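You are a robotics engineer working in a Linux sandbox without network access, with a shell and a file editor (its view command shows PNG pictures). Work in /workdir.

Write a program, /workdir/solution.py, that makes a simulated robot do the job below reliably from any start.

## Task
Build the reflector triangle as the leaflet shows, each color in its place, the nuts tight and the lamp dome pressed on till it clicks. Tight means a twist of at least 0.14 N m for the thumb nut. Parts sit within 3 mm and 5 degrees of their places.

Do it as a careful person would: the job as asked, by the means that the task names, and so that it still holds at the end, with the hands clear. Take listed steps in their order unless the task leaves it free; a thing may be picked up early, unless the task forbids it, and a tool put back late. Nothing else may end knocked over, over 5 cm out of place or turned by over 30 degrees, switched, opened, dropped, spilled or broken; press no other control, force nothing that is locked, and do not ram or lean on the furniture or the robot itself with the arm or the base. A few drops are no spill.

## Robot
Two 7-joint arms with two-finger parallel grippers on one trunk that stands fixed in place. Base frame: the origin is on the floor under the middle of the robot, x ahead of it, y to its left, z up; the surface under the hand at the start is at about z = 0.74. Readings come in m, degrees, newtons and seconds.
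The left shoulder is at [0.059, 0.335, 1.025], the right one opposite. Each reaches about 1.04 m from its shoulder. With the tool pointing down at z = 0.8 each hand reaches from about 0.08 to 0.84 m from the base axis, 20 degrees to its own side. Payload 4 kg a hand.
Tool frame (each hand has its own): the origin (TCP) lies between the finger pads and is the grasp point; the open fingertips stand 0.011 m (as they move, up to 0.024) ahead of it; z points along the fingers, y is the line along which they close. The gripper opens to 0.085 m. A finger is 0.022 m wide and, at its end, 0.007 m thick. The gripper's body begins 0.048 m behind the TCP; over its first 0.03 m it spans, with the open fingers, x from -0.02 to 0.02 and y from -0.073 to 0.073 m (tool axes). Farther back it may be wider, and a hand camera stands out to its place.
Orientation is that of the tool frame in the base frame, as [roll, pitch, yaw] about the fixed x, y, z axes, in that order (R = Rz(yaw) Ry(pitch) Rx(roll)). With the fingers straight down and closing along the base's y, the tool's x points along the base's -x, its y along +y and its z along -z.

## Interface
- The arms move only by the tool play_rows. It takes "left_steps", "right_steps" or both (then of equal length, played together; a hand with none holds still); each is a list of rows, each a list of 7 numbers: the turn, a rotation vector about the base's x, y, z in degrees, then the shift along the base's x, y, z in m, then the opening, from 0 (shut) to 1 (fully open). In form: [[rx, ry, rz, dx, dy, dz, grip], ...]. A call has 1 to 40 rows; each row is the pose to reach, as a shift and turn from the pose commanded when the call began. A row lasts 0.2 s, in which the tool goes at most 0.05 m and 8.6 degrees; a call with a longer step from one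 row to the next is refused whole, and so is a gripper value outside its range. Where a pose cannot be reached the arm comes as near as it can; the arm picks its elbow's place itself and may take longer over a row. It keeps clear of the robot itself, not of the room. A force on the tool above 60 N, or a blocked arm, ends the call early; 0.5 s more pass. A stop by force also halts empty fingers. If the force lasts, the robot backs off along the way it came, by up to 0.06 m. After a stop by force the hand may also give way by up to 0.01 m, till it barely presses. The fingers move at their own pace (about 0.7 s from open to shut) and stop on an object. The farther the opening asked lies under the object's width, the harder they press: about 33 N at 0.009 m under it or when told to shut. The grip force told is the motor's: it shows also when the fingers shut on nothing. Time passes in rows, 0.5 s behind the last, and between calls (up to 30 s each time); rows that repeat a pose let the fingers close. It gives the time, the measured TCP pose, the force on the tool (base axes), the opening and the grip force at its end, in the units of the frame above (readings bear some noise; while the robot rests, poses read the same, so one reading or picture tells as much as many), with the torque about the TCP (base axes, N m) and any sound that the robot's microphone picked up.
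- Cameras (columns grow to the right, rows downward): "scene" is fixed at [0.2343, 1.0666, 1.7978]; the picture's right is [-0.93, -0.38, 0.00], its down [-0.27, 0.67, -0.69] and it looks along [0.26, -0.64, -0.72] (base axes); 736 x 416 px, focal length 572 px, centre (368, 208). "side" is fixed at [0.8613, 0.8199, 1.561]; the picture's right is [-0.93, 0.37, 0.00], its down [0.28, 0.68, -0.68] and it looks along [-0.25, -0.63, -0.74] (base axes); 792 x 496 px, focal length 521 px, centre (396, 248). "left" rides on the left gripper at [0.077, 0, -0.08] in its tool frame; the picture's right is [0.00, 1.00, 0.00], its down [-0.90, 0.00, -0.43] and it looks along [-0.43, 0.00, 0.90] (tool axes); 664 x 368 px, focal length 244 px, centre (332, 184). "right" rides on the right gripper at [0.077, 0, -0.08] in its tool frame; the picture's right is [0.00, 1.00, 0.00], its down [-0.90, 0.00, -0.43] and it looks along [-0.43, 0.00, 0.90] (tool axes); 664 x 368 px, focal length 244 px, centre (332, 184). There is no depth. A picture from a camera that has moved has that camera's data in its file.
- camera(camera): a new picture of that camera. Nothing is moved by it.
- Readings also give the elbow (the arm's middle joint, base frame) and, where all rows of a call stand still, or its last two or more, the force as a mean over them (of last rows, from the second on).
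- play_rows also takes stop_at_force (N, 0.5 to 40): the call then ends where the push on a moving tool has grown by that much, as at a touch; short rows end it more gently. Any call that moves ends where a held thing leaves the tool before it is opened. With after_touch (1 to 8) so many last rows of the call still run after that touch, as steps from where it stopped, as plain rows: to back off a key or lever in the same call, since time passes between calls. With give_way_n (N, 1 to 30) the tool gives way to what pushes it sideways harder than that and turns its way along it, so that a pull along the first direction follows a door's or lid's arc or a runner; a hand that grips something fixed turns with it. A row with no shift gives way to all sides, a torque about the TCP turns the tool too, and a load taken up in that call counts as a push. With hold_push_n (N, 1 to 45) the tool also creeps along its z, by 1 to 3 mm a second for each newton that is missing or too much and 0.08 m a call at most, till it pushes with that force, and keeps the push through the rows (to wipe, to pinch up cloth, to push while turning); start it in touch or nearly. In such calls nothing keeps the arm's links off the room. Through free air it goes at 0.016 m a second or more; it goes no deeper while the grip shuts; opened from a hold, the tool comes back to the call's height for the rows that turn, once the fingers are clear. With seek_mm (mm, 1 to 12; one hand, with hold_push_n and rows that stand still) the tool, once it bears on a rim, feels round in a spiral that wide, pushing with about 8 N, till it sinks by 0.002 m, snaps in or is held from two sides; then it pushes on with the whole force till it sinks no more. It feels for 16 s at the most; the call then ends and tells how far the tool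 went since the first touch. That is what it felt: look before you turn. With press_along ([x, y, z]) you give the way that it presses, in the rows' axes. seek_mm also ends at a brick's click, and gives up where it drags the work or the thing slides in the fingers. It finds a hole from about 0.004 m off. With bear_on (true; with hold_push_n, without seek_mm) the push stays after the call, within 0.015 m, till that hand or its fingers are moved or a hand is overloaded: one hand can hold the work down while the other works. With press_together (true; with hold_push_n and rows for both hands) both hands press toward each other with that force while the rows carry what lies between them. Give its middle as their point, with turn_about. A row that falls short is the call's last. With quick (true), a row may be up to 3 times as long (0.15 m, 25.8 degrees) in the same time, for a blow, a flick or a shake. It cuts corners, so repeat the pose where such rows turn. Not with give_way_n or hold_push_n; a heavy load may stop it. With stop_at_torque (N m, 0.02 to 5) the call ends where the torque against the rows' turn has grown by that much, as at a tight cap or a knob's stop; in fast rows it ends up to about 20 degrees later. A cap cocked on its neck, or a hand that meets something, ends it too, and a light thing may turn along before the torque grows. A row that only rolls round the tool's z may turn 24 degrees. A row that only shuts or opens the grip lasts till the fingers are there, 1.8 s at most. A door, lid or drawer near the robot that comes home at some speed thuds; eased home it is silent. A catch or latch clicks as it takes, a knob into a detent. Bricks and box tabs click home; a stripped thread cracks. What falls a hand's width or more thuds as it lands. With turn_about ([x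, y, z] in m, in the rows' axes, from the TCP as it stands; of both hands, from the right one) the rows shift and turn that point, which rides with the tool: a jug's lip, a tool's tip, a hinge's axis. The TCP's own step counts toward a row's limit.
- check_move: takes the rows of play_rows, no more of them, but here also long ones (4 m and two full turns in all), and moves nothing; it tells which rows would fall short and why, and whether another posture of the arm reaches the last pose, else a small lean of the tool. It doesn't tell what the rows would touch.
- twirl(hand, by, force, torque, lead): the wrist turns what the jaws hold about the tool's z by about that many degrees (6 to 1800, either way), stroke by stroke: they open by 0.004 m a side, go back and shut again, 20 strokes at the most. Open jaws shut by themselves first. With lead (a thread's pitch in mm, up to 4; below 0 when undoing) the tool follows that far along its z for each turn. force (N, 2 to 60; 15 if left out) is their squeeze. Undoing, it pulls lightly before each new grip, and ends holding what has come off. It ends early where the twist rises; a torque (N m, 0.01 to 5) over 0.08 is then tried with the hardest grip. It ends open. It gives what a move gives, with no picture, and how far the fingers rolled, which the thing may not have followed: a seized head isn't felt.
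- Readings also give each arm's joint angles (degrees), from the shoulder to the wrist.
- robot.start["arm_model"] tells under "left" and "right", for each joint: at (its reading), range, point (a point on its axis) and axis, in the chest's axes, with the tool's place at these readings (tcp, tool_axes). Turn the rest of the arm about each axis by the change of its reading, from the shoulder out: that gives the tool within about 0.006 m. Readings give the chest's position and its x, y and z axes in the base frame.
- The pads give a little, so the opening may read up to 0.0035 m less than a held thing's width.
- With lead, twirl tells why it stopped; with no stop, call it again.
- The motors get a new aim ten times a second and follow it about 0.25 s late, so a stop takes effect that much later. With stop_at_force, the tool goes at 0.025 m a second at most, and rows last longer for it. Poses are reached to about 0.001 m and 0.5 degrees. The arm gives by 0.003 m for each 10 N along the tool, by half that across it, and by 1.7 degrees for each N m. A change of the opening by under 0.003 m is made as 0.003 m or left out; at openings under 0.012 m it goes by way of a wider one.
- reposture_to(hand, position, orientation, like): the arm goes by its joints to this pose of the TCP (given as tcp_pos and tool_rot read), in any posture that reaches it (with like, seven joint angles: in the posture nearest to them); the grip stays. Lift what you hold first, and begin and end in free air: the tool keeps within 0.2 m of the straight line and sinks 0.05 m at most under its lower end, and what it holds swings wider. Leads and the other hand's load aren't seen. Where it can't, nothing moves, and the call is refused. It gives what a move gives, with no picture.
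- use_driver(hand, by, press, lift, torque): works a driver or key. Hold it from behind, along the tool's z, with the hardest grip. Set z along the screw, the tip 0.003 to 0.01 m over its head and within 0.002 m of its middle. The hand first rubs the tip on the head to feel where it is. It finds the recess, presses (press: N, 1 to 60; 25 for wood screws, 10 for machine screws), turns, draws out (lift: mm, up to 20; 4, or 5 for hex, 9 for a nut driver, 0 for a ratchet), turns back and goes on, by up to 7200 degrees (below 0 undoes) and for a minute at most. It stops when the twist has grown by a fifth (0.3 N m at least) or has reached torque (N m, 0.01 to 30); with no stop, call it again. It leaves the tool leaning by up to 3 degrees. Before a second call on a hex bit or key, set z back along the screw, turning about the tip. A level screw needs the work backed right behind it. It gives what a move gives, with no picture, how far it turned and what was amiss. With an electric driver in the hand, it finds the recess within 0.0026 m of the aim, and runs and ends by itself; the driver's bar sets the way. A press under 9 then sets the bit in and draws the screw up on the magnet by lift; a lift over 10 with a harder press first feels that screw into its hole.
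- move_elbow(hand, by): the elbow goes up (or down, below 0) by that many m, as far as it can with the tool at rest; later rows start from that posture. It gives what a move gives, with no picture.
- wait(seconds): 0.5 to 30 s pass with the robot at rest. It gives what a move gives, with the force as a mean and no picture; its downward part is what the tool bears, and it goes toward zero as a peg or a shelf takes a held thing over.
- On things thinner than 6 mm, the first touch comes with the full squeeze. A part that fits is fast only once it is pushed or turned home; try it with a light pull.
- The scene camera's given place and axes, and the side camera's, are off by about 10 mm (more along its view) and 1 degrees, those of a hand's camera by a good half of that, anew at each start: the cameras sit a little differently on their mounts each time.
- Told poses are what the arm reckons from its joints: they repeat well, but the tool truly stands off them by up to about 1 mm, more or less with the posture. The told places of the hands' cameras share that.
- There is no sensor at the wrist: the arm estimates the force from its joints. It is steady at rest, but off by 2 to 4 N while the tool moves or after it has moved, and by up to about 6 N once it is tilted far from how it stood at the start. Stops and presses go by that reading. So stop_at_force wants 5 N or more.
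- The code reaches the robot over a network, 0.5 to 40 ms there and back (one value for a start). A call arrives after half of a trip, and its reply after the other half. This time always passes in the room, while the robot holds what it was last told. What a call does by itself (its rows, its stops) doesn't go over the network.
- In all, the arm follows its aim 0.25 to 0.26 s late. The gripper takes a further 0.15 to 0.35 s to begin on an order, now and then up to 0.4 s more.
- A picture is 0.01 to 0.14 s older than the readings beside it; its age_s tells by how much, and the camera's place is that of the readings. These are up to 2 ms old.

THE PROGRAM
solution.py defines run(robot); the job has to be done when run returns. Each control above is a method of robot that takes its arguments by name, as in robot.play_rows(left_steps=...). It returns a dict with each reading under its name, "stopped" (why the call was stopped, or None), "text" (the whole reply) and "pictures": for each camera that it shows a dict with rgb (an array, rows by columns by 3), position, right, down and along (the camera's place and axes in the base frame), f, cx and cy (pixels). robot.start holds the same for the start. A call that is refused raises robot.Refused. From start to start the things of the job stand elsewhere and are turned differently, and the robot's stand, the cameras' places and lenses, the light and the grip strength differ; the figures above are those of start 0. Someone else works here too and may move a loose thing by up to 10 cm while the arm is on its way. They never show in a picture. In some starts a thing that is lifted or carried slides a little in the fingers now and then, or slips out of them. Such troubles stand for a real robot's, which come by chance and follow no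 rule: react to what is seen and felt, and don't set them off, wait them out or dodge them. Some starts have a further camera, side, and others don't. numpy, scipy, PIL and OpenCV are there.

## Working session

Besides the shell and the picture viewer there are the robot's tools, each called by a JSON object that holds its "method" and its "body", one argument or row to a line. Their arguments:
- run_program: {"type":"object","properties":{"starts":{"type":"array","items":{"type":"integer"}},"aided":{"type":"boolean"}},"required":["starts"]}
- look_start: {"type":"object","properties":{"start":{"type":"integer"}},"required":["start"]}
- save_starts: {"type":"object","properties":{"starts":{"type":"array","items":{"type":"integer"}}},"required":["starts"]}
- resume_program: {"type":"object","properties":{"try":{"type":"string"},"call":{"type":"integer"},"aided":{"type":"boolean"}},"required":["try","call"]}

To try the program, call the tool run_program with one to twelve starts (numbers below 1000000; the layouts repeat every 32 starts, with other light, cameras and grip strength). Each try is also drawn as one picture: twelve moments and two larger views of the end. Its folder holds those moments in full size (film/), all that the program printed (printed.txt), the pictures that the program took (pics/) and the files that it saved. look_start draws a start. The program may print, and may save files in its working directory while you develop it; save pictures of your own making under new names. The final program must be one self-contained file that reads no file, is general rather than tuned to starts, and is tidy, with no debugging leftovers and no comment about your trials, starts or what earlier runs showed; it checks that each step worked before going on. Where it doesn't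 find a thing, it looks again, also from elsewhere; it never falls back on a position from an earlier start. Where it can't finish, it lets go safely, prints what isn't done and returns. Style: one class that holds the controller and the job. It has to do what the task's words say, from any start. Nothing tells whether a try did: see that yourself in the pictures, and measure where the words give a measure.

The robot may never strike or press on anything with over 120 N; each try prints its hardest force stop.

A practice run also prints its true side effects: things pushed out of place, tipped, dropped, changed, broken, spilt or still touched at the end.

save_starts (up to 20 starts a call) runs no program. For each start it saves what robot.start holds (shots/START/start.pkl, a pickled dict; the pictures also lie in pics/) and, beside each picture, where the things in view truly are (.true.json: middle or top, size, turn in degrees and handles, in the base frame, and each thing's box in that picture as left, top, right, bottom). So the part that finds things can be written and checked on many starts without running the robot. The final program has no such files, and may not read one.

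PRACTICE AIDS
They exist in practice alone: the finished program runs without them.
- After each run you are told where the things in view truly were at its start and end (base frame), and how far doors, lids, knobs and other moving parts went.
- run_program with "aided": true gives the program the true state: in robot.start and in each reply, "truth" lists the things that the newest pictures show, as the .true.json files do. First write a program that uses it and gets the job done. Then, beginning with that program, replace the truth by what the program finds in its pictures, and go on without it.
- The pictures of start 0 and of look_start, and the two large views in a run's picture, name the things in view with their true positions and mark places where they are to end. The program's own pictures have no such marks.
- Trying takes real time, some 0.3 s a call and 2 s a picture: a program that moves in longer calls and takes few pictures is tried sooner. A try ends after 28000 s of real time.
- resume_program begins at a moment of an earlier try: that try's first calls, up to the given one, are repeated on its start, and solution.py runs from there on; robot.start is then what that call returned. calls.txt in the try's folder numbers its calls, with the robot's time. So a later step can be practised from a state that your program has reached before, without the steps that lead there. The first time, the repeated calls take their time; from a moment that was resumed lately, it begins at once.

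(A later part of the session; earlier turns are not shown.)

```bash
cd /workdir && cat tmp/hook10.py && wc -l src/*.py && cat src/e.py
```

```text
def HOOK(b):
    # tightening experiment: true nut angle against twist, then variants
    R=b.robot
    def Y():
        q=R.camera(camera='left');y=[t['yaw'] for t in q['truth'] if 'thumb' in t['name'] and norm((t['centre']-b.pose()[0])[:2])<0.012]
        p=[t['yaw'] for t in q['truth'] if 'face' in t['name']]
        return f"{y[0]-p[0]:.0f}" if y and p else '?'
    def tighten(slot):
        if b.steadied is None:b.steady()
        yaw=min(bearing(b.place(slot).origin-b.shoulder["left"])+348,b.steadied+STROKE-100);b.opening["left"]=0.028
        b.travel(at_height(b.place(slot).origin,b.clear_height()),tool_axes(yaw));b.follow_plate(b.look());stud=b.place(slot).origin
        def aim(z=0):b.steer(0*UP,at_height(stud,b.level+0.0435+z),0.8*MM)
        aim();print('X NUT start',Y())
        for d in [172]*12+[76]:aim();b.stroke(d)
        aim();b.grip(0.0);o=[f"F{b.now['left_grip_force']} {Y()}:{b.now['left_torque'][2]:.2f}"]
        for i in range(14):b.roll(-4);o.append(f"{Y()}:{b.now['left_torque'][2]:.2f}")
        b.grip(0.028);o.append(f"open {Y()}:{b.now['left_torque'][2]:.2f}");b.roll(56);print('X slow from 2140',*o)
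        def rep(name,n,f):
            o=[]
            for i in range(n):t=f();o.append(f'{Y()}:{t:.2f}')
            print('X',name,*o)
        rep('plain',4,lambda:(aim(),b.stroke(22))[1])
        rep('long',2,lambda:(aim(),b.stroke(70))[1])
        rep('deep',3,lambda:(aim(-0.0015),b.stroke(22))[1])
        aim()
        for i in range(2):
            r=R.twirl(hand='left',by=60,force=60,torque=0.35,lead=1);b.note(r);print('X twirl',Y(),r['left_grip_force'],r['left_opening'],r['text'][:260].replace('\n','|'))
        b.opening['left']=r['left_opening'];slot.fast=True;b.rise()
    b.tighten=tighten
  174 src/a.py
  337 src/b.py
  123 src/c.py
   33 src/collect.py
  373 src/d.py
   76 src/dev.py
  499 src/e.py
 1615 total

    # ------------------------------------------------------------ choosing how to hold a part

    def best_pose(self, hand, frame, lean, offset, opening, points, twist):
        """Of the tool poses round a frame's axis that have its origin at `offset`, the one with most room and
        the least turn from this twist of the wrist. None if there is none."""
        options = []
        for yaw in range(0, 360, 10):
            axes = frame.axes @ tool_axes(yaw, lean)
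            position = frame.origin - axes @ offset
            room = self.reaches(hand, position, axes) and min(self.room(position, axes, width, points)
                                                              for width in (opening, opening - 0.012))
            if room > 0.7 * MM:
                merit = (60 * min(room / MM, 6) - abs(self.twist(hand, position, axes) - twist)
                         - 300 * axes[2, 2] - 600 * abs(axes[2, 1]))
                options.append((merit, (position, axes)))
        return max(options, key=lambda option: option[0])[1] if options else None

    def grasp_for(self, part, slots, points):
        """A grasp of the part and, if that hand can bring it there as it holds it, a slot and the pose at it.
        A part that lies on its side or top is taken so that putting it down turns it as far as can be."""
        shape, fallback = PARTS[part.kind], None
        if tilt(part) < TOPPLED:
            choices = [[0, -10, -20, 10, 20, -35, 35], [-45, 45, -55, -65, -75]]
        else:
            choices = sorted(([side * (tilt(part) - less)] for less in (45, 38, 25, 0, -20, -40) for side in (-1, 1)),
                             key=lambda leans: abs(leans[0] - np.clip(leans[0], *LEAN_LIMITS)) // 5)
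        for leans, (aside, higher, spare) in product(choices, MM * np.array(PAD_SPOTS)):
            for hand, lean in product((self.hand, OTHER[self.hand]), leans):
                direct = abs(lean) <= 20 and abs(aside) < 0.006
                opening = (shape.width if direct else max(shape.width, 2 * shape.radius)) + spare
                spot = [aside, 0, PADS + higher + direct * 0.008 * abs(heading(lean)[1])]
                offset = spot - shape.hold * tool_axes(0, lean)[2]
                pose = self.best_pose(hand, part, lean, offset, opening, points, self.wrist_twist(hand))
                if not pose:
                    continue
                grasp = SimpleNamespace(hand=hand, pose=pose, opening=opening, slot=None, end=None)
                fallback = fallback or grasp
                for slot in slots if direct else ():
                    end = self.best_pose(hand, self.place(slot), lean, offset, shape.width + 0.008, points,
                                         self.twist(hand, *pose))
                    if end:
                        grasp.slot, grasp.end = slot, end
                        return grasp
            if fallback:
                break
        return fallback

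    def plan(self, part, slots):
        """The grasp to use. A part that is hemmed in is taken from above, whichever way there is room."""
        points = self.obstacles(part)
        grasp = self.grasp_for(part, slots, points) or self.grasp_for(posed(part.kind, middle(part), UP), [], points)
        if not grasp:
            raise RuntimeError(f"there is no room to grasp the {part.kind} part")
        return grasp

    # ------------------------------------------------------------ picking up and putting down

    def nearest_hand(self, point):
        distance = {hand: norm((point - self.shoulder[hand])[:2]) for hand in SIDE}
        return "left" if distance["left"] < max(0.79, distance["right"]) else "right"

    def choose(self, kind):
        """The part of this kind to take next: a sure one, first any that lies on the back plate."""
        if not self.likeliest(kind) or self.failures % 3 == 2 and self.likeliest(kind)[0].score < 0.5:
            self.survey()
        parts = sorted(self.likeliest(kind), key=lambda part: (part.score < 0.3, beyond(self.plate, part.origin) > 0.02,
                                                               self.nearest_hand(part.origin) != self.hand))
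        if not parts:
            raise RuntimeError(f"no {kind} part is to be seen")
        return parts[self.failures // 2 % len(parts)]

    def inspect(self, part):
        """Looks at a loose part from two sides. Returns the pictures, and the part as it really lies."""
        self.use(self.nearest_hand(part.origin))
        self.opening[self.hand] = 0.07
        twist = np.clip(self.wrist_twist(self.hand), 60, 300) + 50 * (self.failures % 3 - 1) * (self.failures > 1)
        like = tool_axes(bearing(part.origin - self.shoulder[self.hand]) + twist)
        inward = np.sign(dot(like[:, 1], part.origin - self.shoulder[self.hand]))
        self.forget(part)
        views = [self.look_at(middle(part), [0.03, 0.06 * inward, 0.1], like)]
        self.update(views[0])
        near = [other for other in self.loose if other.kind == part.kind and norm(middle(other) - middle(part)) < 0.04]
        part = max(near, key=lambda other: other.score, default=part)
        views.append(self.look_at(middle(part), [0.01, -0.025 * inward, 0.085], self.pose()[1]))
        return views, self.confirm(views, part)

    def forget(self, part):
        self.loose = [other for other in self.loose if other is not part]

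    def confirm(self, views, part):
        self.forget(part)
        # A dome on its top looks much like an upright one that floats.
        found = measure(views, part, self.ground, part.kind == "dome" and beyond(self.plate, middle(part)) > 0)
        scores = [score([view], found) for view in views]
        if found.score + found.support < 0.92 or scores[-1] < 0.15 or np.ptp(scores) > 0.55:
            raise RuntimeError(f"the {part.kind} part is not where it was seen")
        if any(norm(body.origin - found.origin) < 0.008 for body in self.fitted() if body.kind == found.kind):
            raise RuntimeError(f"that {part.kind} part is fitted already")
        self.loose = [other for other in self.loose if not overlap(found, other)] + [found]
        return found

    def pick_up(self, part, slots):
        """Takes a loose part, after a last look from just over it. Returns the grasp that it is held with."""
        views, part = self.inspect(part)
        for _ in range(3):
            grasp, planned = self.plan(part, slots), part
            position, axes = grasp.pose
            self.use(grasp.hand)
            self.opening[self.hand] = grasp.opening
            self.travel(position - 0.03 * axes[:, 2], axes)
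            if tilt(part) < TOPPLED:  # A hand that is to turn a part over looks along the table and sees little.
                views.append(self.look())
                part = self.confirm(views, part)
            moved = middle(part) - middle(planned)
            if norm(moved) < 0.002 and angle(part.axes[:, 2], planned.axes[:, 2]) < 6:
                break
        else:
            raise RuntimeError(f"it is not clear how the {part.kind} part lies")
        shape = PARTS[part.kind]
        widths = [shape.width] if grasp.slot else [shape.height, shape.width, 2 * shape.radius]
        self.close_on(part, (position + moved, axes), grasp.opening, *widths)
        return grasp

    def close_on(self, body, pose, opening, *widths):
        """From just over a body: goes to the pose, grips, checks the width between the pads and lifts."""
        position, axes = pose
        if norm(turn_vector(self.pose()[1] @ axes.T)) > 1.5 or opening != self.opening[self.hand]:
            self.opening[self.hand] = opening
            self.go((position - 0.03 * axes[:, 2], axes))
        self.shift(position - self.pose()[0], 0.005, stop_at_force=10)
        if norm(position - self.pose()[0]) > 0.004:
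            raise RuntimeError(f"the fingers met something on their way to the {body.kind} part")
        self.grip(0.0)
        if not min(widths) - 0.003 < self.width() < max(widths) + 0.003:
            raise RuntimeError(f"the fingers did not close on the {body.kind} part")
        self.forget(body)
        self.hold(body)
        self.held.origin[1] = 0.0
        self.held.axes = swing(self.held.axes[:, 2], unit(self.held.axes[:, 2] * [1, 0, 1])) @ self.held.axes
        self.rise()

    def clear_spots(self, points, enough):
        """Free spots, the handiest for the left hand first; `enough` is the space wished for round them."""
        spots = grid(np.arange(self.board[0, 0] - 0.08, self.board[1, 0], 0.015),
                     np.arange(self.table[0] + 0.12, self.board[1, 1], 0.015), [self.level]).reshape(-1, 3)
        spots[:, 2] = self.ground(spots)
        space = cKDTree(points[:, :2]).query(spots[:, :2])[0]
        cost = norm(spots - self.pose()[0]) + norm(spots - self.plate.origin) - 8 * np.minimum(space, enough)
        cost += 0.3 * (spots[:, 2] < self.board[0, 2]) + 3 * (abs(norm((spots - self.shoulder["left"])[:, :2]) - 0.55) > 0.2)
        usable = (space > 0.04) & (spots[:, 2] <= self.board[0, 2])
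        return spots[usable][np.argsort(cost[usable])]

    def put_down(self):
        """Sets the held part on a clear spot, as upright as the wrist allows. One that cannot be turned far
        enough to right itself is left upside down, with room for a better grasp."""
        def fall(lean):
            up = tool_axes(0, lean)[2]
            return max((surface(self.held) @ up).min() - (box_corners(hand_boxes(self.width())) @ up).min() + 0.0015, 0)

        kind, axis, opening = self.held.kind, self.held.axes[:, 2], self.width() + 0.026
        gripped = bearing(-axis[[2, 0]])
        lean = np.clip(gripped, *LEAN_LIMITS)
        enough = 0.05 if abs(gripped) < 40 else 0.07
        if abs(gripped - lean) > 68:
            lean, enough = np.clip(gripped - 180 * np.sign(gripped), *LEAN_LIMITS), 0.11
        lean = min(lean * np.linspace(1, 0.87, 14), key=fall)
        axis = tool_axes(0, lean) @ axis
        height = axis[2] * PARTS[kind].height / 2 - lowest(kind, axis) + fall(lean)
        on_rim = 40 < angle(axis, UP) < 85 and not fall(lean)
        points = self.obstacles()
        if on_rim:
            points = np.vstack([points, points + 0.015 * UP])
        for spot in self.clear_spots(points, enough):
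            pose = self.best_pose(self.hand, thing(kind, spot + UP * height), lean, middle(self.held), opening,
                                  points, self.wrist_twist(self.hand))
            if pose:
                break
        else:
            raise RuntimeError(f"there is no room to put the {kind} part down")
        self.travel(pose[0] + 0.012 * UP, pose[1])
        self.creep(-UP * (0.012 if fall(lean) or on_rim else 0.016))
        if on_rim:  # Drawn along with its rim pressed down, the part turns upright between the pads.
            back = -unit(at_height(self.in_hand().axes[:, 2], 0))
            rows = [self.row(np.cross(back, UP) * 0.8 * i, back * 0.002 * i) for i in np.clip(np.arange(-3, 11), 0, 9)]
            self.play(rows, hold_push_n=16, press_along=[0, 0, -1])
        part = self.in_hand()
        part.score, self.held = 1.0, None
        self.loose.append(part)
        self.grip(opening - 0.008)
        self.release()

    # ------------------------------------------------------------ fitting

    def line_up_part(self):
        """Sees, in one picture, how the held part sits in the fingers and where the plate is."""
        view, expected = self.look(), self.in_hand()
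        options = []
        for slide in (0, -3, 4, 8):
            guess = thing(expected.kind, expected.origin + self.pose()[1][:, 2] * slide * MM, expected.axes)
            found = fit([view], guess, (1.2, 1.2, 3, 4, 4, 4) if slide else (1.5, 1.5, 1.5, 1.5, 1.5, 1.5), (3, 2, 1.5, 1.5))
            doubt = bool(slide) * (0.25 if found.kind == "dome" else 0.12)  # One can see through the dome's edge.
            options.append((found.support + 0.5 * score([view], found) - doubt, found))
        found = max(options, key=lambda option: option[0])[1]
        if found.support < 0.4 or tilt(found) > 7:
            raise RuntimeError(f"the {found.kind} part has slid in the fingers")
        self.hold(found)
        self.follow_plate(view)

    def feel_in(self, slot, tries):
        """Lowers the held part and returns whether it went into its slot. Where it lands on the rim, the next
        try goes to the spot that is then the likeliest; the hand camera is least sure along its line of sight."""
        place = self.place(slot).origin + MM * UP
        offsets = grid(np.arange(-4, 4.1, 0.25) * MM, np.arange(-4, 4.1, 0.25) * MM, [0.0])[:, :, 0]
        axes = self.pose()[1]
        belief = (1 + (offsets @ axes[:, 0] / 0.0017) ** 2 + (offsets @ axes[:, 1] / 0.0012) ** 2) ** -3
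        rims = []
        for _ in range(tries):
            best = ndimage.gaussian_filter(belief, 2.5 * slot.play / MM).argmax()
            height = max(rims + [slot.depth]) + 0.002
            if rims:
                self.shift(UP * (height - rims[-1]))
            self.steer(self.held.origin, place + offsets.reshape(-1, 3)[best] + UP * height, 0.4 * slot.play)
            for force in (6, 8, 10):
                self.creep(-UP * (height + 0.005), force)
                before, reached = height, self.in_hand().origin - place
                height = reached[2]
                if height < max(0.002, np.median(rims or [0]) - slot.depth + MM):
                    return True
                if abs(height - slot.depth) < 0.0012 or before - height < 0.0005 or slot.kind == "dome":
                    break
            if abs(height - slot.depth) > (0.0025 if len(rims) > 2 else 0.006) and slot.kind != "face":
                break
            belief *= 1 - 0.9 * np.exp(-(norm((offsets - reached)[..., :2]) / slot.play) ** 4)
            rims.append(height)
        return False

    def insert(self, slot, line_up):
        """Puts the held part in its slot and lets go. It may slide in the fingers on the way down, so it is
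        lined up afresh before any longer search."""
        for tries in (2, 10):
            line_up()
            if self.feel_in(slot, tries):
                return self.release()
            self.rise()
        raise RuntimeError(f"the {slot.kind} part does not go in")

    def is_seated(self, view, slot):
        found = fit([view], self.place(slot), (2, 2, 0.3, 0, 0, 0))
        return norm(found.origin - self.place(slot).origin) < 0.003 and score([view], found) > 0.1

    def fit_part(self, kind):
        part, slots = self.choose(kind), self.empty_slots(kind)
        if kind == "dome" and beyond(self.plate, middle(part)) < 0:
            slots = []  # Which way up it lies is only clear on level ground.
        slots.sort(key=lambda slot: norm(self.place(slot).origin - self.shoulder[self.nearest_hand(part.origin)]))
        grasp = self.pick_up(part, slots)
        self.regrasps = 0 if grasp.slot else self.regrasps + 1
        if not grasp.slot:
            self.put_down()
            if self.regrasps % 4 == 0:
                raise RuntimeError(f"no grasp has brought the {kind} part to its place")
            return
        self.travel(at_height(grasp.end[0], self.clear_height()), grasp.end[1])
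        self.insert(grasp.slot, self.line_up_part)
        view = self.follow_plate(self.look())
        if not self.is_seated(view, grasp.slot):
            raise RuntimeError(f"the {kind} part does not sit in its place")
        grasp.slot.filled = True

    def find_face(self, axes):
        """Measures the loose face plate from above. Returns the pose that grips its collar so that the tool
        has about these axes once the plate lies on the studs."""
        for offset, slack in (([0.04, 0, 0.17], 15), ([0.0, 0, 0.075], 3)):
            view = self.look_at(self.face.origin, offset, axes if slack > 3 else pose[1])
            guesses = [self.face] + [search_plate([view], "face", self.level + lift) for lift in (0.006, 0.025)]
            found = max((fit([view], guess, (slack, slack, slack, 4, 4, 4), (8, 5, 3, 2, 1.5)) for guess in guesses),
                        key=lambda face: face.support)
            if found.support < 0.5:
                self.survey()
                raise RuntimeError("the face plate is not where it was seen")
            self.face = found
            grips = [found.axes @ turn(UP * third) @ self.plate.axes.T @ axes for third in (0, 120, 240)]
            poses = [(found.origin + found.axes[:, 2] * (COLLAR.hold + PADS), grip) for grip in grips]
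            pose = min(poses, key=lambda pose: abs(self.twist(self.hand, *pose) - 180))
        return pose

    def face_is_in_the_way(self):
        return bool(self.face) and beyond(self.plate, surface(self.face)).min() < -0.015

    def line_up_face(self):
        found = fit([self.look()], self.in_hand(), (3, 3, 3, 3, 3, 3), (10, 5, 3, 2, 1.5))
        if found.support < 0.5 or tilt(found) > 8:
            raise RuntimeError("the face plate has slid in the fingers")
        self.hold(found)
        aim = self.plate.axes @ turn(UP * 120 * round(bearing(found.axes[:, 0] @ self.plate.axes) / 120))
        self.go((self.pose()[0], aim @ self.held.axes.T))

    def check_seats(self, axes):
        """Makes sure that every part is still in its seat, before the face plate covers them."""
        view = self.follow_plate(self.look_at(self.plate.origin, [-0.02, 0, 0.22], axes))
        for slot in self.slots:
            if slot.filled and in_sight(view, surface(self.place(slot))).all():
                slot.filled = score([view], self.place(slot)) > 0
        if not all(slot.filled for slot in self.slots[:len(SEATS) + 1]):
            raise RuntimeError("a part has left its seat")
        self.travel(at_height(self.plate.origin, self.clear_height()), axes)
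        self.follow_plate(self.look())

    def fit_face(self, slot):
        """Lays the face plate over the studs. If it has fallen on the triangle, it is taken off first."""
        self.use("left")
        self.opening["left"] = FULL_OPENING
        axes = tool_axes(bearing(self.plate.origin - self.shoulder["left"]) + 180)
        fallen = self.face_is_in_the_way()
        if not fallen:
            self.check_seats(axes)
        pose = self.find_face(axes)
        self.close_on(self.face, pose, 0.06, COLLAR.width)
        if fallen:
            return self.put_face_back()
        self.travel(at_height(self.plate.origin, self.clear_height()), axes)
        self.insert(slot, self.line_up_face)
        slot.filled, self.face = True, None

    def put_face_back(self):
        home, face = self.face_home, self.in_hand()
        yaw = (bearing(home.axes[:, 0]) - bearing(face.axes[:, 0]) + 60) % 120 - 60
        axes = turn(UP * yaw) @ swing(face.axes[:, 2], UP) @ self.pose()[1]
        self.travel(at_height(home.origin - axes @ self.held.origin, self.clear_height()), axes)
        self.creep(-UP * 0.05)
        self.release()

    # ------------------------------------------------------------ fastening

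    def steady(self):
        """Leaves the right hand pressing on the nearest corner, so that the nuts cannot turn the triangle."""
        self.use("right")
        self.find_plate()
        corner = min((part for part in self.fitted() if part.kind == "white"),
                     key=lambda part: norm(part.origin - self.shoulder["right"]))
        self.steadied = bearing(corner.origin - self.plate.origin) % 360
        axes = tool_axes(self.steadied + 196, 40)
        self.opening["right"] = 0.008
        position = corner.origin + UP * PARTS["white"].height - axes @ [0.011, 0, fingertip(0.008)]
        self.travel(position + 0.012 * UP, axes)
        if not self.creep(-UP * 0.02):
            raise RuntimeError("the right hand did not meet the triangle's corner")
        self.play([self.row()] * 5, hold_push_n=18, press_along=[0, 0, -1], bear_on=True)
        self.hand = "left"

    def stop_steadying(self):
        if self.steadied is not None:
            if self.hand == "left":
                self.use("right")
            self.steadied = None
            self.use("left")

    def stroke(self, degrees):
        """Grips the nut, turns it, lets go and turns back. Returns the twist that letting go took off the wrist;
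        unlike the reading itself, this difference is free of the joints' friction."""
        self.grip(0.0)
        if abs(self.width() - PARTS["nut"].width) > 0.003:
            raise RuntimeError("there is no nut between the fingers")
        self.roll(-degrees)
        loaded = self.now["left_torque"][2]
        self.grip(0.028)
        twist = loaded - self.now["left_torque"][2]
        self.roll(degrees)
        return twist

    def tighten(self, slot):
        """Runs a nut down the whole thread, with the camera turned away from the steadying hand. Then short
        strokes go on until the nut has clearly withstood the hardest grip."""
        if self.steadied is None:
            self.steady()
        yaw = min(bearing(self.place(slot).origin - self.shoulder["left"]) + 348, self.steadied + STROKE - 100)
        self.opening["left"] = 0.028
        self.travel(at_height(self.place(slot).origin, self.clear_height()), tool_axes(yaw))
        view = self.follow_plate(self.look())
        stud = self.place(slot).origin
        if max(score([view], thing("nut", stud - UP * down)) for down in (0, 0.003, 0.006)) < 0.1:
            slot.filled, slot.turned = False, 0
            raise RuntimeError("a nut has left its stud")
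        twists = []
        while len(twists) < 8:
            self.steer(0 * UP, at_height(stud, self.level + 0.0435), 0.8 * MM)
            degrees = np.clip(THREAD - slot.turned, 22, STROKE)
            twist = self.stroke(degrees)
            slot.turned += degrees
            if slot.turned > THREAD:
                twists.append(twist)
            slot.fast = len(twists) > 1 and np.mean(twists) > 0.03 + 0.14 / np.sqrt(len(twists))
            if slot.fast:
                return self.rise()
        raise RuntimeError("a nut does not get tight")

    def press_dome(self, slot):
        """Pushes straight down on the dome's top with shut fingers, harder and harder until it clicks.
        A dome that rides high on the collar is not forced. One that does not click is left to be fitted again."""
        self.use("left")
        top = thing("dome", self.place(slot).origin + UP * PARTS["dome"].height)
        pose = self.best_pose("left", top, 0, UP * (fingertip(0.006) + 0.012), 0.006, self.obstacles(), self.wrist_twist("left"))
        if not pose:
            raise RuntimeError("the dome is out of reach")
        self.shift(UP * max(pose[0][2] - self.pose()[0][2], 0))
        self.grip(0.0)
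        self.travel(*pose)
        rest = np.array(self.now["left_ft_force"])
        self.creep(-UP * 0.02)
        for _ in range(18):
            push = self.now["left_ft_force"] - rest
            high = self.pose()[0][2] - pose[0][2] + 0.012
            if self.clicked or push[2] > (12 if high > 0.0025 else 50):
                break
            self.shift(at_height(0.12 * MM * push, -0.003), 0.002)
        self.shift(UP * (0.032 - high))
        if not self.clicked:
            dome = thing("dome", self.place(slot).origin + UP * high)
            dome.score, slot.filled = 1.0, False
            self.loose.append(dome)
        slot.fast = self.clicked and self.is_seated(self.find_plate(), slot)
        if not slot.fast:
            raise RuntimeError("the dome has not clicked home")

    # ------------------------------------------------------------ the whole job

    def let_go(self):
        """Frees the working hand. What it still holds is put down, if need be just where it is."""
        self.wait()
        if self.held and self.width() > 0.008:
            try:
                return self.put_face_back() if self.held.kind == "face" else self.put_down()
            except (RuntimeError, self.robot.Refused):
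                self.creep(-UP * 0.08)
        self.release()

    def recover(self):
        spot = self.pose()[0]
        self.let_go()
        self.mend_posture()
        self.stop_steadying()
        self.upset = False
        self.astray = next((slot.kind for slot in self.slots if not slot.filled), None)
        if self.board is not None and not self.face_is_in_the_way():
            self.opening[self.hand] = FULL_OPENING
            self.update(self.look_down(*spot[:2], 0.2))
            self.update(self.find_plate())

    def next_step(self):
        """Does the next thing that the job needs. Returns False once there is none."""
        empty = [slot for slot in self.slots if not slot.filled]
        slack = [slot for slot in self.slots if not slot.fast]
        if len(self.mount) < 2:
            self.calibrate("left" if "right" in self.mount else "right")
        elif self.board is None:
            self.survey()
        elif empty and empty[0].kind == "face":
            self.fit_face(empty[0])
        elif empty and empty[0].kind != "dome":
            self.fit_part(empty[0].kind)
        elif slack and slack[0].kind == "nut":
            self.tighten(slack[0])
        elif empty:
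            self.stop_steadying()
            self.clicked = False
            self.fit_part("dome")
        elif slack:
            self.press_dome(slack[0])
        return bool(empty or slack)

    def build(self):
        for _ in range(150):
            try:
                if self.upset:
                    self.recover()
                if self.failures >= 18 or not self.next_step():
                    break
                self.failures = 0
            except (RuntimeError, self.robot.Refused) as trouble:
                print(f"Looking again: {trouble}.")
                self.failures += 1
                self.upset = True
        self.finish()

    def finish(self):
        """Takes the hands clear and tells what is not done."""
        for step in ([self.let_go] if self.upset else []) + [self.stop_steadying, self.park]:
            try:
                step()
            except (RuntimeError, self.robot.Refused) as trouble:
                print(f"While clearing the hands: {trouble}.")
        undone = [f"{slot.kind} ({'not fast' if slot.filled else 'not fitted'})"
                  for slot in self.slots if not (slot.filled and slot.fast)]
        print("Not done: " + ", ".join(undone) + "." if undone else "The reflector triangle is built.")


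def run(robot):
    TriangleBuilder(robot).build()
```

```bash
cd /workdir; ls runs/034_start257; head -5 runs/034_start257/calls.txt; cat runs/034_start257/printed.txt; grep -n "THREAD\|STROKE" src/*.py; ls tmp/*.py | tail -30; ls -t tmp | head
```

```text
calls.txt
film
film.png
pics
printed.txt
solution.py
1 2.9 s reposture_to
2 4.7 s play_rows
3 18.2 s reposture_to
4 21.3 s play_rows
5 22.3 s wait
Looking again: the red part is not where it was seen.
Looking again: a nut does not get tight.
Looking again: a nut does not get tight.
Looking again: a nut does not get tight.
The reflector triangle is built.
src/d.py:9:STROKE, THREAD = 172, 2190
src/e.py:377:        yaw = min(bearing(self.place(slot).origin - self.shoulder["left"]) + 348, self.steadied + STROKE - 100)
src/e.py:388:            degrees = np.clip(THREAD - slot.turned, 22, STROKE)
src/e.py:391:            if slot.turned > THREAD:
tmp/t4.py
tmp/t5.py
tmp/t6.py
tmp/t7.py
tmp/t8.py
tmp/t9.py
tmp/tq.py
tmp/u1.py
tmp/u2.py
tmp/u3.py
tmp/u4.py
tmp/u4old.py
tmp/u5.py
tmp/u6.py
tmp/u7.py
tmp/u8.py
tmp/u9.py
tmp/v1.py
tmp/v2.py
tmp/v3.py
tmp/v4.py
tmp/v5.py
tmp/v6.py
tmp/v7.py
tmp/w1.py
tmp/w2.py
tmp/w3.py
tmp/w4.py
tmp/w5.py
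tmp/w6.py
rec.pkl
log.txt
hook10.py
m.png
hook9.py
hook8.py
ed40.py
w6.py
w5.py
w4.py
```

```bash
cd /workdir && cat src/a.py src/d.py
```

```text
"""Builds the reflector triangle.

The order is the leaflet's: white, red and yellow reflectors, flasher, face plate, thumb nuts, lamp dome.
Everything is located with the hand cameras, which are first calibrated on the back plate.
Lengths are in metres and angles in degrees; the pose of a round part is its foot and its axis.
"""
from itertools import product
from types import SimpleNamespace

import cv2
import numpy as np
from scipy import ndimage
from scipy.optimize import least_squares
from scipy.spatial import cKDTree
from scipy.spatial.transform import Rotation

UP = np.array([0.0, 0.0, 1.0])
MM = 0.001


# ---------------------------------------------------------------- geometry

def norm(v):
    return np.linalg.norm(v, axis=-1)


def unit(v):
    return v / (norm(v)[..., None] + 1e-12)


def dot(a, b):
    return (a * b).sum(-1)


def heading(degrees):
    a = np.radians(degrees)
    return np.stack([np.cos(a), np.sin(a), 0 * a], -1)


def bearing(v):
    return np.degrees(np.arctan2(v[1], v[0]))


def angle(a, b):
    return np.degrees(np.arccos(np.clip(dot(a, b), -1, 1)))


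def turn(vector):
    return cv2.Rodrigues(np.radians(np.array(vector, float)))[0]


def turn_vector(matrix):
    return Rotation.from_matrix(matrix).as_rotvec(degrees=True)


def swing(a, b):
    """The least turn that takes direction a to direction b."""
    return turn(unit(np.cross(a, b)) * angle(a, b))


def tool_axes(yaw, lean=0.0):
    """Fingers down. At yaw 0 the camera is on the robot's side; a positive lean lowers the camera."""
    return turn(UP * yaw) @ turn([0, -lean, 0]) @ np.diag([-1.0, 1.0, -1.0])


def at_height(point, z):
    return np.array([point[0], point[1], z])


def grid(*axes):
    return np.stack(np.meshgrid(*axes, indexing="ij"), -1)


# ---------------------------------------------------------------- the gripper

FULL_OPENING = 0.085
UPPER_ARM, FOREARM, WRIST = 0.42, 0.314, 0.31
LEAN_LIMITS = (-80, 45)
PADS = 0.018
CAMERA = np.array([0.077, 0.0, -0.08])
CAMERA_AND_WRIST = MM * np.array([[[40, -45, -120], [100, 45, -68]], [[-34, -45, -105], [40, 45, -78]],
                                  [[-57, -45, -140], [40, 45, -105]], [[-48, -48, -360], [48, 48, -140]]])


def fingertip(opening):
    """How far the fingertips stand ahead of the TCP."""
    return np.sqrt(0.057 ** 2 - (opening / 2 - 0.006) ** 2) - 0.033


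def gripper_boxes(opening):
    """The fingers, knuckles and palm as boxes (two opposite corners each) in the tool frame."""
    finger = MM * np.array([[[-11, 0, -38], [11, 7, 0]],
                            [[-7.5, 7, -40], [7.5, 14.5, -6]],
                            [[-19, -1, -60], [19, 20, -42]],
                            [[-19, -6, -80], [19, 34, -50]]]) + [0, opening / 2, fingertip(opening)]
    palm = MM * np.array([[[-20, -45, -78], [20, 45, -48]]])
    return np.concatenate([finger, finger * [1, -1, 1], palm])


def hand_boxes(opening):
    return np.concatenate([gripper_boxes(opening), CAMERA_AND_WRIST])


def box_corners(boxes):
    return np.where(grid([0, 1], [0, 1], [0, 1]).reshape(8, 3), boxes[:, :1], boxes[:, 1:])


# ---------------------------------------------------------------- the kit

def round_part(width, hold, *sections):
    """A turned part: its width between the pads, the height at which it is held, and its convex sections
    from the foot up, each a colour and a profile of (radius, height). All in millimetres."""
    sections = [(colour, MM * np.array(profile)) for colour, profile in sections]
    profile = np.vstack([profile for _, profile in sections])
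    return SimpleNamespace(width=width * MM, hold=hold * MM, sections=sections, profile=profile,
                           radius=profile[:, 0].max(), height=profile[:, 1].max())


def reflector(colour):
    return round_part(29.2, 10.5, ("grey", [(18, 0), (18, 4)]), (colour, [(15.1, 4), (14.2, 14.8), (8.5, 17), (0, 18)]))


PARTS = {
    "white": reflector("pale"),
    "red": reflector("red"),
    "yellow": reflector("yellow"),
    "flasher": round_part(30.8, 11, ("green", [(20, 0), (20, 4)]), ("green", [(15.6, 4), (15.6, 14.7), (0, 18)])),
    "nut": round_part(22, 10, ("dark", [(6, 0), (6, 6.5)]), ("dark", [(11, 6.5), (11, 15.5)])),
    "dome": round_part(48.8, 7, ("red", [(23.6, 0), (23.9, 7.5), (23.4, 12.6), (21.5, 16.1), (18.5, 18.7),
                                         (14.3, 20.5), (0, 22.2)])),
}

CORNERS = 0.1155 * heading(np.array([0.0, 120.0, 240.0, 0.0]))
SEATS = np.array([CORNERS[k] + (CORNERS[k + 1] - CORNERS[k]) * i / 4 for k in range(3) for i in range(4)])
SEAT_COLOURS = ["white", "red", "yellow", "red"] * 3
STUDS = 0.048 * heading(np.array([0.0, 120.0, 240.0]))
BORDER = 0.025


def plate_shape(thickness, colour, contrast, hole_radius=0.0):
    """A triangular plate: points of its top face's edges with their outward normals. The contrast weighs
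    red, green and blue so that the plate is darker than what lies around it."""
    points, normals = [], []
    for k in range(3):
        bend = heading(120 * k + np.linspace(-55, 55, 16))
        side = np.tile(heading(120.0 * k + 60), (44, 1))
        points += [CORNERS[k] + BORDER * bend, np.linspace(CORNERS[k], CORNERS[k + 1], 44) + BORDER * side]
        normals += [bend, side]
    if hole_radius:
        ring = heading(np.arange(0.0, 360, 20))
        points += [seat + hole_radius * ring for seat in SEATS]
        normals += [-ring] * len(SEATS)
    return SimpleNamespace(points=np.vstack(points), normals=np.vstack(normals), thickness=thickness,
                           colour=colour, contrast=np.float32(contrast))


PLATES = {
    "back": plate_shape(0.005, "dark", [0.4, 0.5, 0.1]),
    "face": plate_shape(0.003, "orange", [-1, 0.5, 0.5], hole_radius=0.0164),
    "fitted face": plate_shape(0.003, "orange", [-1, 0.5, 0.5]),
}
COLLAR = round_part(42.8, 9, ("orange", [(21, 0), (21, 14)]))
FACE_HEIGHT = 0.009


def make_slots():
    """Where each part goes, from the back plate's top and in the leaflet's order. A part sinks by `depth`
    into its place if it is no more than `play` off."""
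    table = [(kind, seat, 4, 1.2) for kind in ("white", "red", "yellow")
             for seat, colour in zip(SEATS, SEAT_COLOURS) if colour == kind]
    table += [("flasher", 0 * UP, 4, 1.0), ("face", FACE_HEIGHT * UP, 20, 0.6)]
    table += [("nut", stud + 0.015 * UP, 9, 0.7) for stud in STUDS] + [("dome", 0.016 * UP, 5.5, 0.5)]
    return [SimpleNamespace(kind=kind, offset=offset, depth=depth * MM, play=play * MM, filled=False, turned=0,
                            fast=kind not in ("nut", "dome")) for kind, offset, depth, play in table]


# ---------------------------------------------------------------- the controller and the job

SIDE = {"left": 1, "right": -1}
OTHER = {"left": "right", "right": "left"}
# Where on the pads a part may be held, the best first: along x, towards the tips, and the opening to spare (mm).
PAD_SPOTS = [(0, 0, 14), (0, 0, 7), (0, 3, 7), (5, 2, 10), (-5, 2, 10), (8.5, 3, 10), (-8.5, 3, 10), (0, 6, 7)]
STROKE, THREAD = 172, 2190
TOPPLED = 65
SURVEY = {"left": [(0.45, 0.5), (0.72, 0.48), (0.73, 0.15), (0.58, 0.0), (0.42, 0.1)],
          "right": [(0.58, -0.08), (0.76, -0.12), (0.72, -0.36), (0.55, -0.33), (0.4, -0.2)]}


class TriangleBuilder:
    """Drives both arms through the job, one hand at a time. A step that goes wrong raises RuntimeError;
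    the robot then frees its hand, looks again and carries on from what it sees."""

    def __init__(self, robot):
        self.robot = robot
        self.now = robot.start
        chest, chest_axes = np.array(self.now["chest position"]), np.array(self.now["chest axes"])
        self.shoulder = {hand: chest + np.array([0.059, 0.335 * SIDE[hand], 0]) @ chest_axes for hand in SIDE}
        self.hand = "left"
        self.opening = dict.fromkeys(SIDE, FULL_OPENING)
        self.mount, self.white, self.postured = {}, {}, set()
        self.plate = self.face = self.face_home = self.board = self.table = self.leaflet = None
        self.level = 0.754
        self.slots = make_slots()
        self.loose = []
        self.held = self.steadied = self.astray = None
        self.clicked = self.upset = False
        self.failures = self.regrasps = 0

    # ------------------------------------------------------------ moving

    def pose(self):
        axes = Rotation.from_euler("xyz", self.now[self.hand + "_tool_rot"], degrees=True).as_matrix()
        return np.array(self.now[self.hand + "_tcp_pos"]), axes

    def width(self):
        return self.now[self.hand + "_opening"]

    def wrist_twist(self, hand):
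        return 180 - SIDE[hand] * self.now[hand + "_joint angles"][6]

    def twist(self, hand, position, axes, near=180.0):
        """The hand's turn about its own axis; 0 and 360, with the camera towards the shoulder, are its limits."""
        upright = swing(axes[:, 2], -UP) @ axes
        twist = bearing(-upright[:, 0]) - bearing(position - self.shoulder[hand])
        return near + (twist - near + 180) % 360 - 180

    def reaches(self, hand, position, axes):
        """Whether the arm, with its elbow up, takes this pose with every joint well inside its range."""
        arm = position - WRIST * axes[:, 2] - self.shoulder[hand]
        length = norm(arm)
        if not 0.27 < norm(arm[:2]) <= length < 0.718 or SIDE[hand] * bearing(arm) < -68:
            return False
        along = (length ** 2 + FOREARM ** 2 - UPPER_ARM ** 2) / (2 * length * FOREARM)
        forearm = along * unit(arm) + np.sqrt(1 - along ** 2) * unit(np.cross(arm, np.cross(arm, UP)))
        twist = bearing(-forearm @ axes) % 360
        swivel = angle(unit(np.cross(forearm, axes[:, 2])), unit(np.cross(UP, arm)))
        return (norm(arm[:2]) - FOREARM * norm(forearm[:2]) > 0.07 and 18 < angle(forearm, axes[:, 2]) < 106
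                and swivel < 105 and 22 < twist < 338 and abs(twist - self.twist(hand, position, axes)) < 90)

    def row(self, turned=(0, 0, 0), shift=(0, 0, 0)):
        return [*map(float, turned), *map(float, shift), float(self.opening[self.hand] / FULL_OPENING)]

    def note(self, reply):
        self.now = reply
        sounds = reply["text"].partition("heard:")[2]
        self.clicked |= "snap" in sounds or "click" in sounds

    def wait(self):
        self.note(self.robot.wait(seconds=0.5))

    def play(self, rows, **options):
        """Plays the rows. Returns whether they ended at a force that was asked for."""
        self.note(self.robot.play_rows(**{self.hand + "_steps": rows}, **options))
        stopped = self.now["stopped"]
        if stopped and "asked" not in self.now["text"]:
            raise RuntimeError(f"the {self.hand} arm stopped: {stopped}")
        return bool(stopped)

    def go(self, *poses):
        """Moves through the poses in straight lines, turning the way round that the wrist allows."""
        def state(position, axes, near=180.0):
            yaw = self.twist(self.hand, position, axes, near) + bearing(position - self.shoulder[self.hand])
            return np.r_[position, turn_vector(swing(-UP, axes[:, 2])), yaw]

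        states = [state(*self.pose(), self.wrist_twist(self.hand))]
        for pose in poses:
            change = state(*pose) - states[-1]
            count = int(max(norm(change[:3]) / (0.025 if self.held else 0.04), norm(change[3:]) / 7.5)) + 1
            states += list(np.linspace(states[-1], state(*pose), count + 1)[1:])
        path = [(s[:3], turn(s[3:6]) @ tool_axes(s[6])) for s in states]
        for first in range(0, len(path) - 1, 22):
            position, axes = path[first]
            self.play([self.row(turn_vector(a @ axes.T), p - position) for p, a in path[first + 1:first + 23]])
        position, axes = self.pose()
        if norm(position - path[-1][0]) > 0.008 or norm(turn_vector(axes @ path[-1][1].T)) > 4:
            raise RuntimeError(f"the {self.hand} arm fell short of its aim")

    def shift(self, by, step=0.015, **options):
        count = min(int(norm(by) / step) + 1, 40)
        return self.play([self.row(shift=by * (i + 1) / count) for i in range(count)], **options)

    def creep(self, by, force=7):
        """A slow shift. Returns whether it ended early at a touch."""
        return self.shift(by, 0.003, stop_at_force=force)

    def steer(self, point, aim, within):
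        """Brings a point that rides with the tool over its aim, making up for the joints' friction."""
        for _ in range(4):
            position, axes = self.pose()
            miss = aim - position - axes @ point
            if norm(miss[:2]) < within and abs(miss[2]) < MM or self.creep(miss, 8):
                return

    def roll(self, degrees):
        count = int(abs(degrees) / 23.6) + 1
        self.play([self.row(UP * degrees * (i + 1) / count) for i in range(count)])

    def grip(self, opening):
        self.opening[self.hand] = min(opening, FULL_OPENING)
        self.play([self.row()])

    def release(self):
        """Opens a little and backs away."""
        if self.held and self.held.kind == "face":
            self.face = self.in_hand()
            self.face.origin[2] = min(self.face.origin[2], self.level + 0.025)
        self.held = None
        self.grip(self.width() + 0.008)
        self.shift(-0.02 * self.pose()[1][:, 2])
        self.rise()

    def clear_height(self, axes=None):
        """The height of the TCP from which the hand and what it holds pass over everything."""
        leaning = norm((self.pose()[1] if axes is None else axes)[:2, 2])
        hanging = norm(self.held.origin) + 0.004 * (self.held.kind == "face") if self.held else 0.025
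        return self.level + 0.04 + 0.025 * leaning ** 3 + hanging

    def rise(self):
        missing = self.clear_height() - self.pose()[0][2]
        if missing > 0.004:
            self.shift(UP * missing)

    def travel(self, position, axes):
        """Goes to a pose by a way that is over the parts and clear of the leaflet."""
        self.rise()
        start, over = self.pose(), at_height(position, max(position[2], self.clear_height(axes)))
        way = []
        if self.leaflet is not None and norm(start[0] - over) + norm(start[1][:, 0] - axes[:, 0]) / 10 > 0.03:
            for p, a in (start, (over, axes)):
                limit = self.leaflet[0] + (p[2] - self.leaflet[2]) * LEAFLET_SLOPE[0] - 0.08
                way += [(np.r_[limit, p[1:]], a)] if p[0] > limit else []
        self.go(*way, (over, axes), (position, axes))

    def park(self):
        self.mend_posture()
        self.travel(self.shoulder[self.hand] + [0.38, 0.16 * SIDE[self.hand], -0.08], tool_axes(100.0 * SIDE[self.hand]))

    def mend_posture(self):
        """Takes an arm that has wound itself up, or has not worked yet, to the posture with its elbow up."""
        joints = np.array(self.now[self.hand + "_joint angles"])
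        if self.hand in self.postured:
            if min(joints[[1, 5]]) > 0 and max(abs(joints[[0, 2, 4]])) < 120:
                return
            self.shift(UP * 0.1)
        self.postured.add(self.hand)
        self.note(self.robot.reposture_to(hand=self.hand, position=(self.shoulder[self.hand] + [0.42, 0, 0]).tolist(),
                                          orientation=[180, 0, -100 * SIDE[self.hand]],
                                          like=[0, 20, 0, 90, 0, 70, 100]))

    def use(self, hand):
        if hand != self.hand:
            self.park()
            self.hand = hand
        self.mend_posture()

    # ------------------------------------------------------------ what lies where

    def is_covered(self):
        return any(slot.filled for slot in self.slots if slot.kind == "face")

    def place(self, slot):
        return thing(slot.kind, self.plate.origin + self.plate.axes @ slot.offset, self.plate.axes)

    def fitted(self):
        return [self.place(slot) for slot in self.slots if slot.filled]

    def plates(self):
        return [self.plate] + ([self.face] if self.face else [])

    def in_hand(self):
        position, axes = self.pose()
        return thing(self.held.kind, position + axes @ self.held.origin, axes @ self.held.axes)

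    def hold(self, body):
        position, axes = self.pose()
        self.held = thing(body.kind, (body.origin - position) @ axes, axes.T @ body.axes)

    def ground(self, points):
        """The height of the table, board, plate or leaflet under each point."""
        on_board = ((points >= self.board[0]) & (points <= self.board[1]))[..., :2].all(-1)
        heights = [self.board[0, 2] - BOARD_THICKNESS * ~on_board,
                   (beyond(self.plate, points) < 0) * (self.level + (FACE_HEIGHT if self.is_covered() else MM))]
        if self.face:
            over = dot(points - self.face.origin, self.face.axes[:, 2])
            heights.append((beyond(self.face, points) < 0) * (points[..., 2] - over))
        behind = points - self.leaflet
        rise = np.minimum((behind[..., 0] + 0.002) * LEAFLET_SLOPE[2] / LEAFLET_SLOPE[0], 0.26)
        return np.max(heights + [(abs(behind[..., 1]) < LEAFLET_HALF[1]) * (self.leaflet[2] + rise)], axis=0)

    def empty_slots(self, kind):
        return [slot for slot in self.slots if slot.kind == kind and not slot.filled]

    def likeliest(self, kind):
        """The surest loose parts of a kind, no more of them than are still to be fitted."""
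        parts = sorted((part for part in self.loose if part.kind == kind), key=lambda part: -part.score)
        return parts[:len(self.empty_slots(kind))]

    def obstacles(self, but=None):
        """Points on the edges of everything that a hand has to keep off."""
        bodies = self.plates() + self.fitted()
        for part in self.loose:
            spare = all(part is not other for other in self.likeliest(part.kind))
            if part is not but and part.score > 0.35 and not (spare and beyond(self.plate, middle(part)) < 0):
                bodies.append(part)
        corners = box_corners(self.board[None])[0, [0, 2, 6, 4, 0]]
        edges = [np.linspace(a, b, int(norm(b - a) / 0.004)) for a, b in [*zip(corners, corners[1:]), *(self.board[1] + RAILS)]]
        edges += [self.leaflet + side * LEAFLET_HALF + np.linspace(0 * UP, 0.3 * LEAFLET_SLOPE, 70) for side in (-1, 1)]
        return np.vstack([surface(body) for body in bodies] + edges)

    def room(self, position, axes, opening, points):
        """The least distance from the hand to the points; 0 if it would touch them or the ground."""
        boxes = hand_boxes(opening)
        corners = position + box_corners(boxes) @ axes.T
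        if (corners[..., 2] - self.ground(corners)).min() < MM:
            return 0.0
        local = (points[norm(points - position - 0.08 * -axes[:, 2]) < 0.16] - position) @ axes
        gaps = abs(local[:, None] - boxes.mean(1)) - np.ptp(boxes, axis=1) / 2
        return norm(np.maximum(gaps, 0)).min(initial=0.1)

    # ------------------------------------------------------------ looking

    def look(self):
        self.wait()
        picture = self.robot.camera(camera=self.hand)["pictures"][self.hand]
        view = make_view(picture, self.mount.get(self.hand, np.zeros(7)))
        position, axes = self.pose()
        for corners in box_corners(gripper_boxes(self.width())):
            hide(view, position + corners @ axes.T)
        if self.hand not in self.white:
            self.white[self.hand] = table_white(view)
        add_evidence(view, self.white[self.hand])
        return view

    def look_at(self, point, offset, like):
        """Takes a picture with the point at this offset in the tool frame, from the free and reachable
        orientation that is nearest to `like`."""
        outward = heading(bearing(point - self.shoulder[self.hand]) - 90)
        options = [like] + [turn(lean * outward) @ tool_axes(yaw) for yaw in range(0, 360, 15) for lean in range(0, 50, 7)]
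        points = None if self.board is None else self.obstacles()
        for axes in sorted(options, key=lambda axes: -np.trace(axes @ like.T)):
            position = point - axes @ offset
            if (position[2] > point[2] + 0.05 and self.reaches(self.hand, position, axes)
                    and (points is None or self.room(position - 0.015 * UP, axes, FULL_OPENING, points) > 0.004)):
                self.travel(position, axes)
                return self.look()
        raise RuntimeError(f"the {self.hand} camera cannot get to {point.round(2)}")

    def look_down(self, x, y, distance=0.3):
        point = np.array([x, y, self.level])
        twist = np.clip(self.wrist_twist(self.hand), 30, 330) if distance < 0.25 else 30 * SIDE[self.hand]
        return self.look_at(point, CAMERA + distance * unit(np.array([-0.2, 0, 1])),
                            tool_axes(bearing(point - self.shoulder[self.hand]) + twist))

    def calibrate(self, hand):
        """Finds the back plate and, from views all round it, how the hand's camera sits on its mount."""
        self.use(hand)
        x, y = ((0.58, 0.2), (0.55, 0.0), (0.55, 0.35))[self.failures % 3]
        view = self.look_down(x, y - 0.15 * (hand == "right"), 0.34)
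        plate = fit([view], search_plate([view], "back", self.level), (20, 20, 20, 2, 2, 5), (8, 4, 2))
        if plate.support < 0.5:
            raise RuntimeError(f"the {hand} camera does not see the back plate")
        plate = thing("back", plate.origin, turn(UP * bearing(plate.axes[:, 0])))
        outward = bearing(plate.origin - self.shoulder[hand])
        views = [view] + [self.look_at(plate.origin, [0.035, sideways, 0.13], tool_axes(outward + twist * SIDE[hand], lean))
                          for twist, lean, sideways in ((40, 25, 0.0), (90, 0, 0.04), (140, -30, -0.04),
                                                        (200, 0, 0.0), (230, -35, 0.04), (290, 15, -0.04))]
        mount, plate, agreement = calibrate_mount(views, plate)
        if agreement < 0.5:
            raise RuntimeError(f"the {hand} camera's views of the back plate disagree")
        self.mount[hand], self.plate, self.level = mount, plate, plate.origin[2]

    def track_plate(self, view, wide=False):
        """Finds the back plate, or the face plate on it, afresh. Returns whether it was found."""
        kind, lift = ("fitted face", FACE_HEIGHT) if self.is_covered() else ("back", 0.0)
        guess = thing(kind, at_height(self.plate.origin, self.level + lift), turn(UP * bearing(self.plate.axes[:, 0])))
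        if wide:
            guess = fit([view], search_plate([view], kind, self.level + lift), (8, 8, 1, 0, 0, 4), (8, 4))
            thirds = round(bearing(self.plate.axes[:, 0] @ guess.axes) / 120)
            guess.axes = guess.axes @ turn(UP * 120 * thirds)
        view = SimpleNamespace(**{**vars(view), "free": view.free.copy()})
        for part in self.fitted() + ([self.in_hand()] if self.held else []):
            if part.kind in PARTS:
                hide(view, surface(part))
        found = fit([view], guess, (4, 4, 0.6, 0.2, 0.2, 2), (9, 4, 2, 1.5))
        if found.support > 0.5:
            self.plate = thing("back", found.origin - lift * found.axes[:, 2], found.axes)
        return found.support > 0.5

    def follow_plate(self, view):
        if not self.track_plate(view):
            raise RuntimeError("the triangle is not where it was")
        return view

    def find_plate(self):
        for distance, wide in ((0.22, False), (0.36, True)):
            view = self.look_down(*self.plate.origin[:2], distance)
            if self.track_plate(view, wide):
                return view
        raise RuntimeError("the back plate is not to be seen")

    def update(self, view):
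        """Brings the list of loose parts in line with a picture. Their scores say how sure each one is."""
        def allowed(points):
            behind = (points[..., 0] > self.leaflet[0]) & (abs(points[..., 1] - self.leaflet[1]) < LEAFLET_HALF[1])
            return ~behind & ((points > [0.25, self.table[0], 0]) & (points < [0.92, self.table[1], 2])).all(-1)

        wanted = {slot.kind for slot in self.slots if not slot.filled}
        astray = self.astray if self.astray in wanted else None
        found = detect(view, self.ground, allowed, astray)
        self.loose = [part for part in self.loose if norm(part.origin - view.position) > 0.25
                      or not in_sight(view, surface(part)).all() or any(overlap(part, other) for other in found)]
        known = self.fitted() + ([self.in_hand()] if self.held else [])
        for part in found:
            if part.kind == "white" and 30 < tilt(part) < 150 and abs(middle(part) - self.board)[:, 0].min() < 0.022:
                part.score -= 0.12  # The pale strips beside the board can pass for a white part on its side.
            if {part.kind, astray} <= set(SEAT_COLOURS) and tilt(part) > 100:
                part.kind = astray  # From behind, all reflectors look alike.
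            if beyond(self.plate, middle(part)) < 0 and not self.is_covered() and darkness(view, part) > 0.5:
                part.score -= 0.4  # Empty seats look much like parts.
            if self.face and beyond(self.face, middle(part)) < 0:
                part.score -= 0.4  # So do the face plate's holes and collar.
            rivals = [other for other in self.loose if overlap(part, other)]
            if (part.kind in wanted and part.score > 0.15
                    and all(other.score < part.score + (0.2 if other.kind == part.kind else 0.05) for other in rivals)
                    and all(norm(middle(part) - middle(body)) > 0.012 for body in known if body.kind in PARTS)):
                part.score = max(other.score for other in rivals + [part] if other.kind == part.kind)
                self.loose = [other for other in self.loose if not overlap(part, other)] + [part]

    def survey(self):
        """Looks over the whole table; after a failure, from other places than before."""
        views = []
        aside = 0.04 * heading(100.0 * self.failures)[:2] * (self.failures > 0)
        for hand in (self.hand, OTHER[self.hand]):
            self.use(hand)
            self.opening[hand] = FULL_OPENING
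            views += [self.look_down(*(spot + aside)) for spot in SURVEY[hand]]
        if not self.is_covered():
            face = fit(views, search_plate(views, "face", self.level + 0.006), (6, 6, 6, 4, 4, 4), (6, 3, 2, 1.5))
            self.face = face if face.support > 0.3 else self.face
            if not self.face:
                raise RuntimeError("the face plate is not to be seen")
            self.face_home = self.face_home or self.face
        if self.board is None:
            self.board = find_board(views, self.plate)
            self.table, self.leaflet = find_table(views, self.board), find_leaflet(views, self.board)
        for view in views:
            self.update(view)
```

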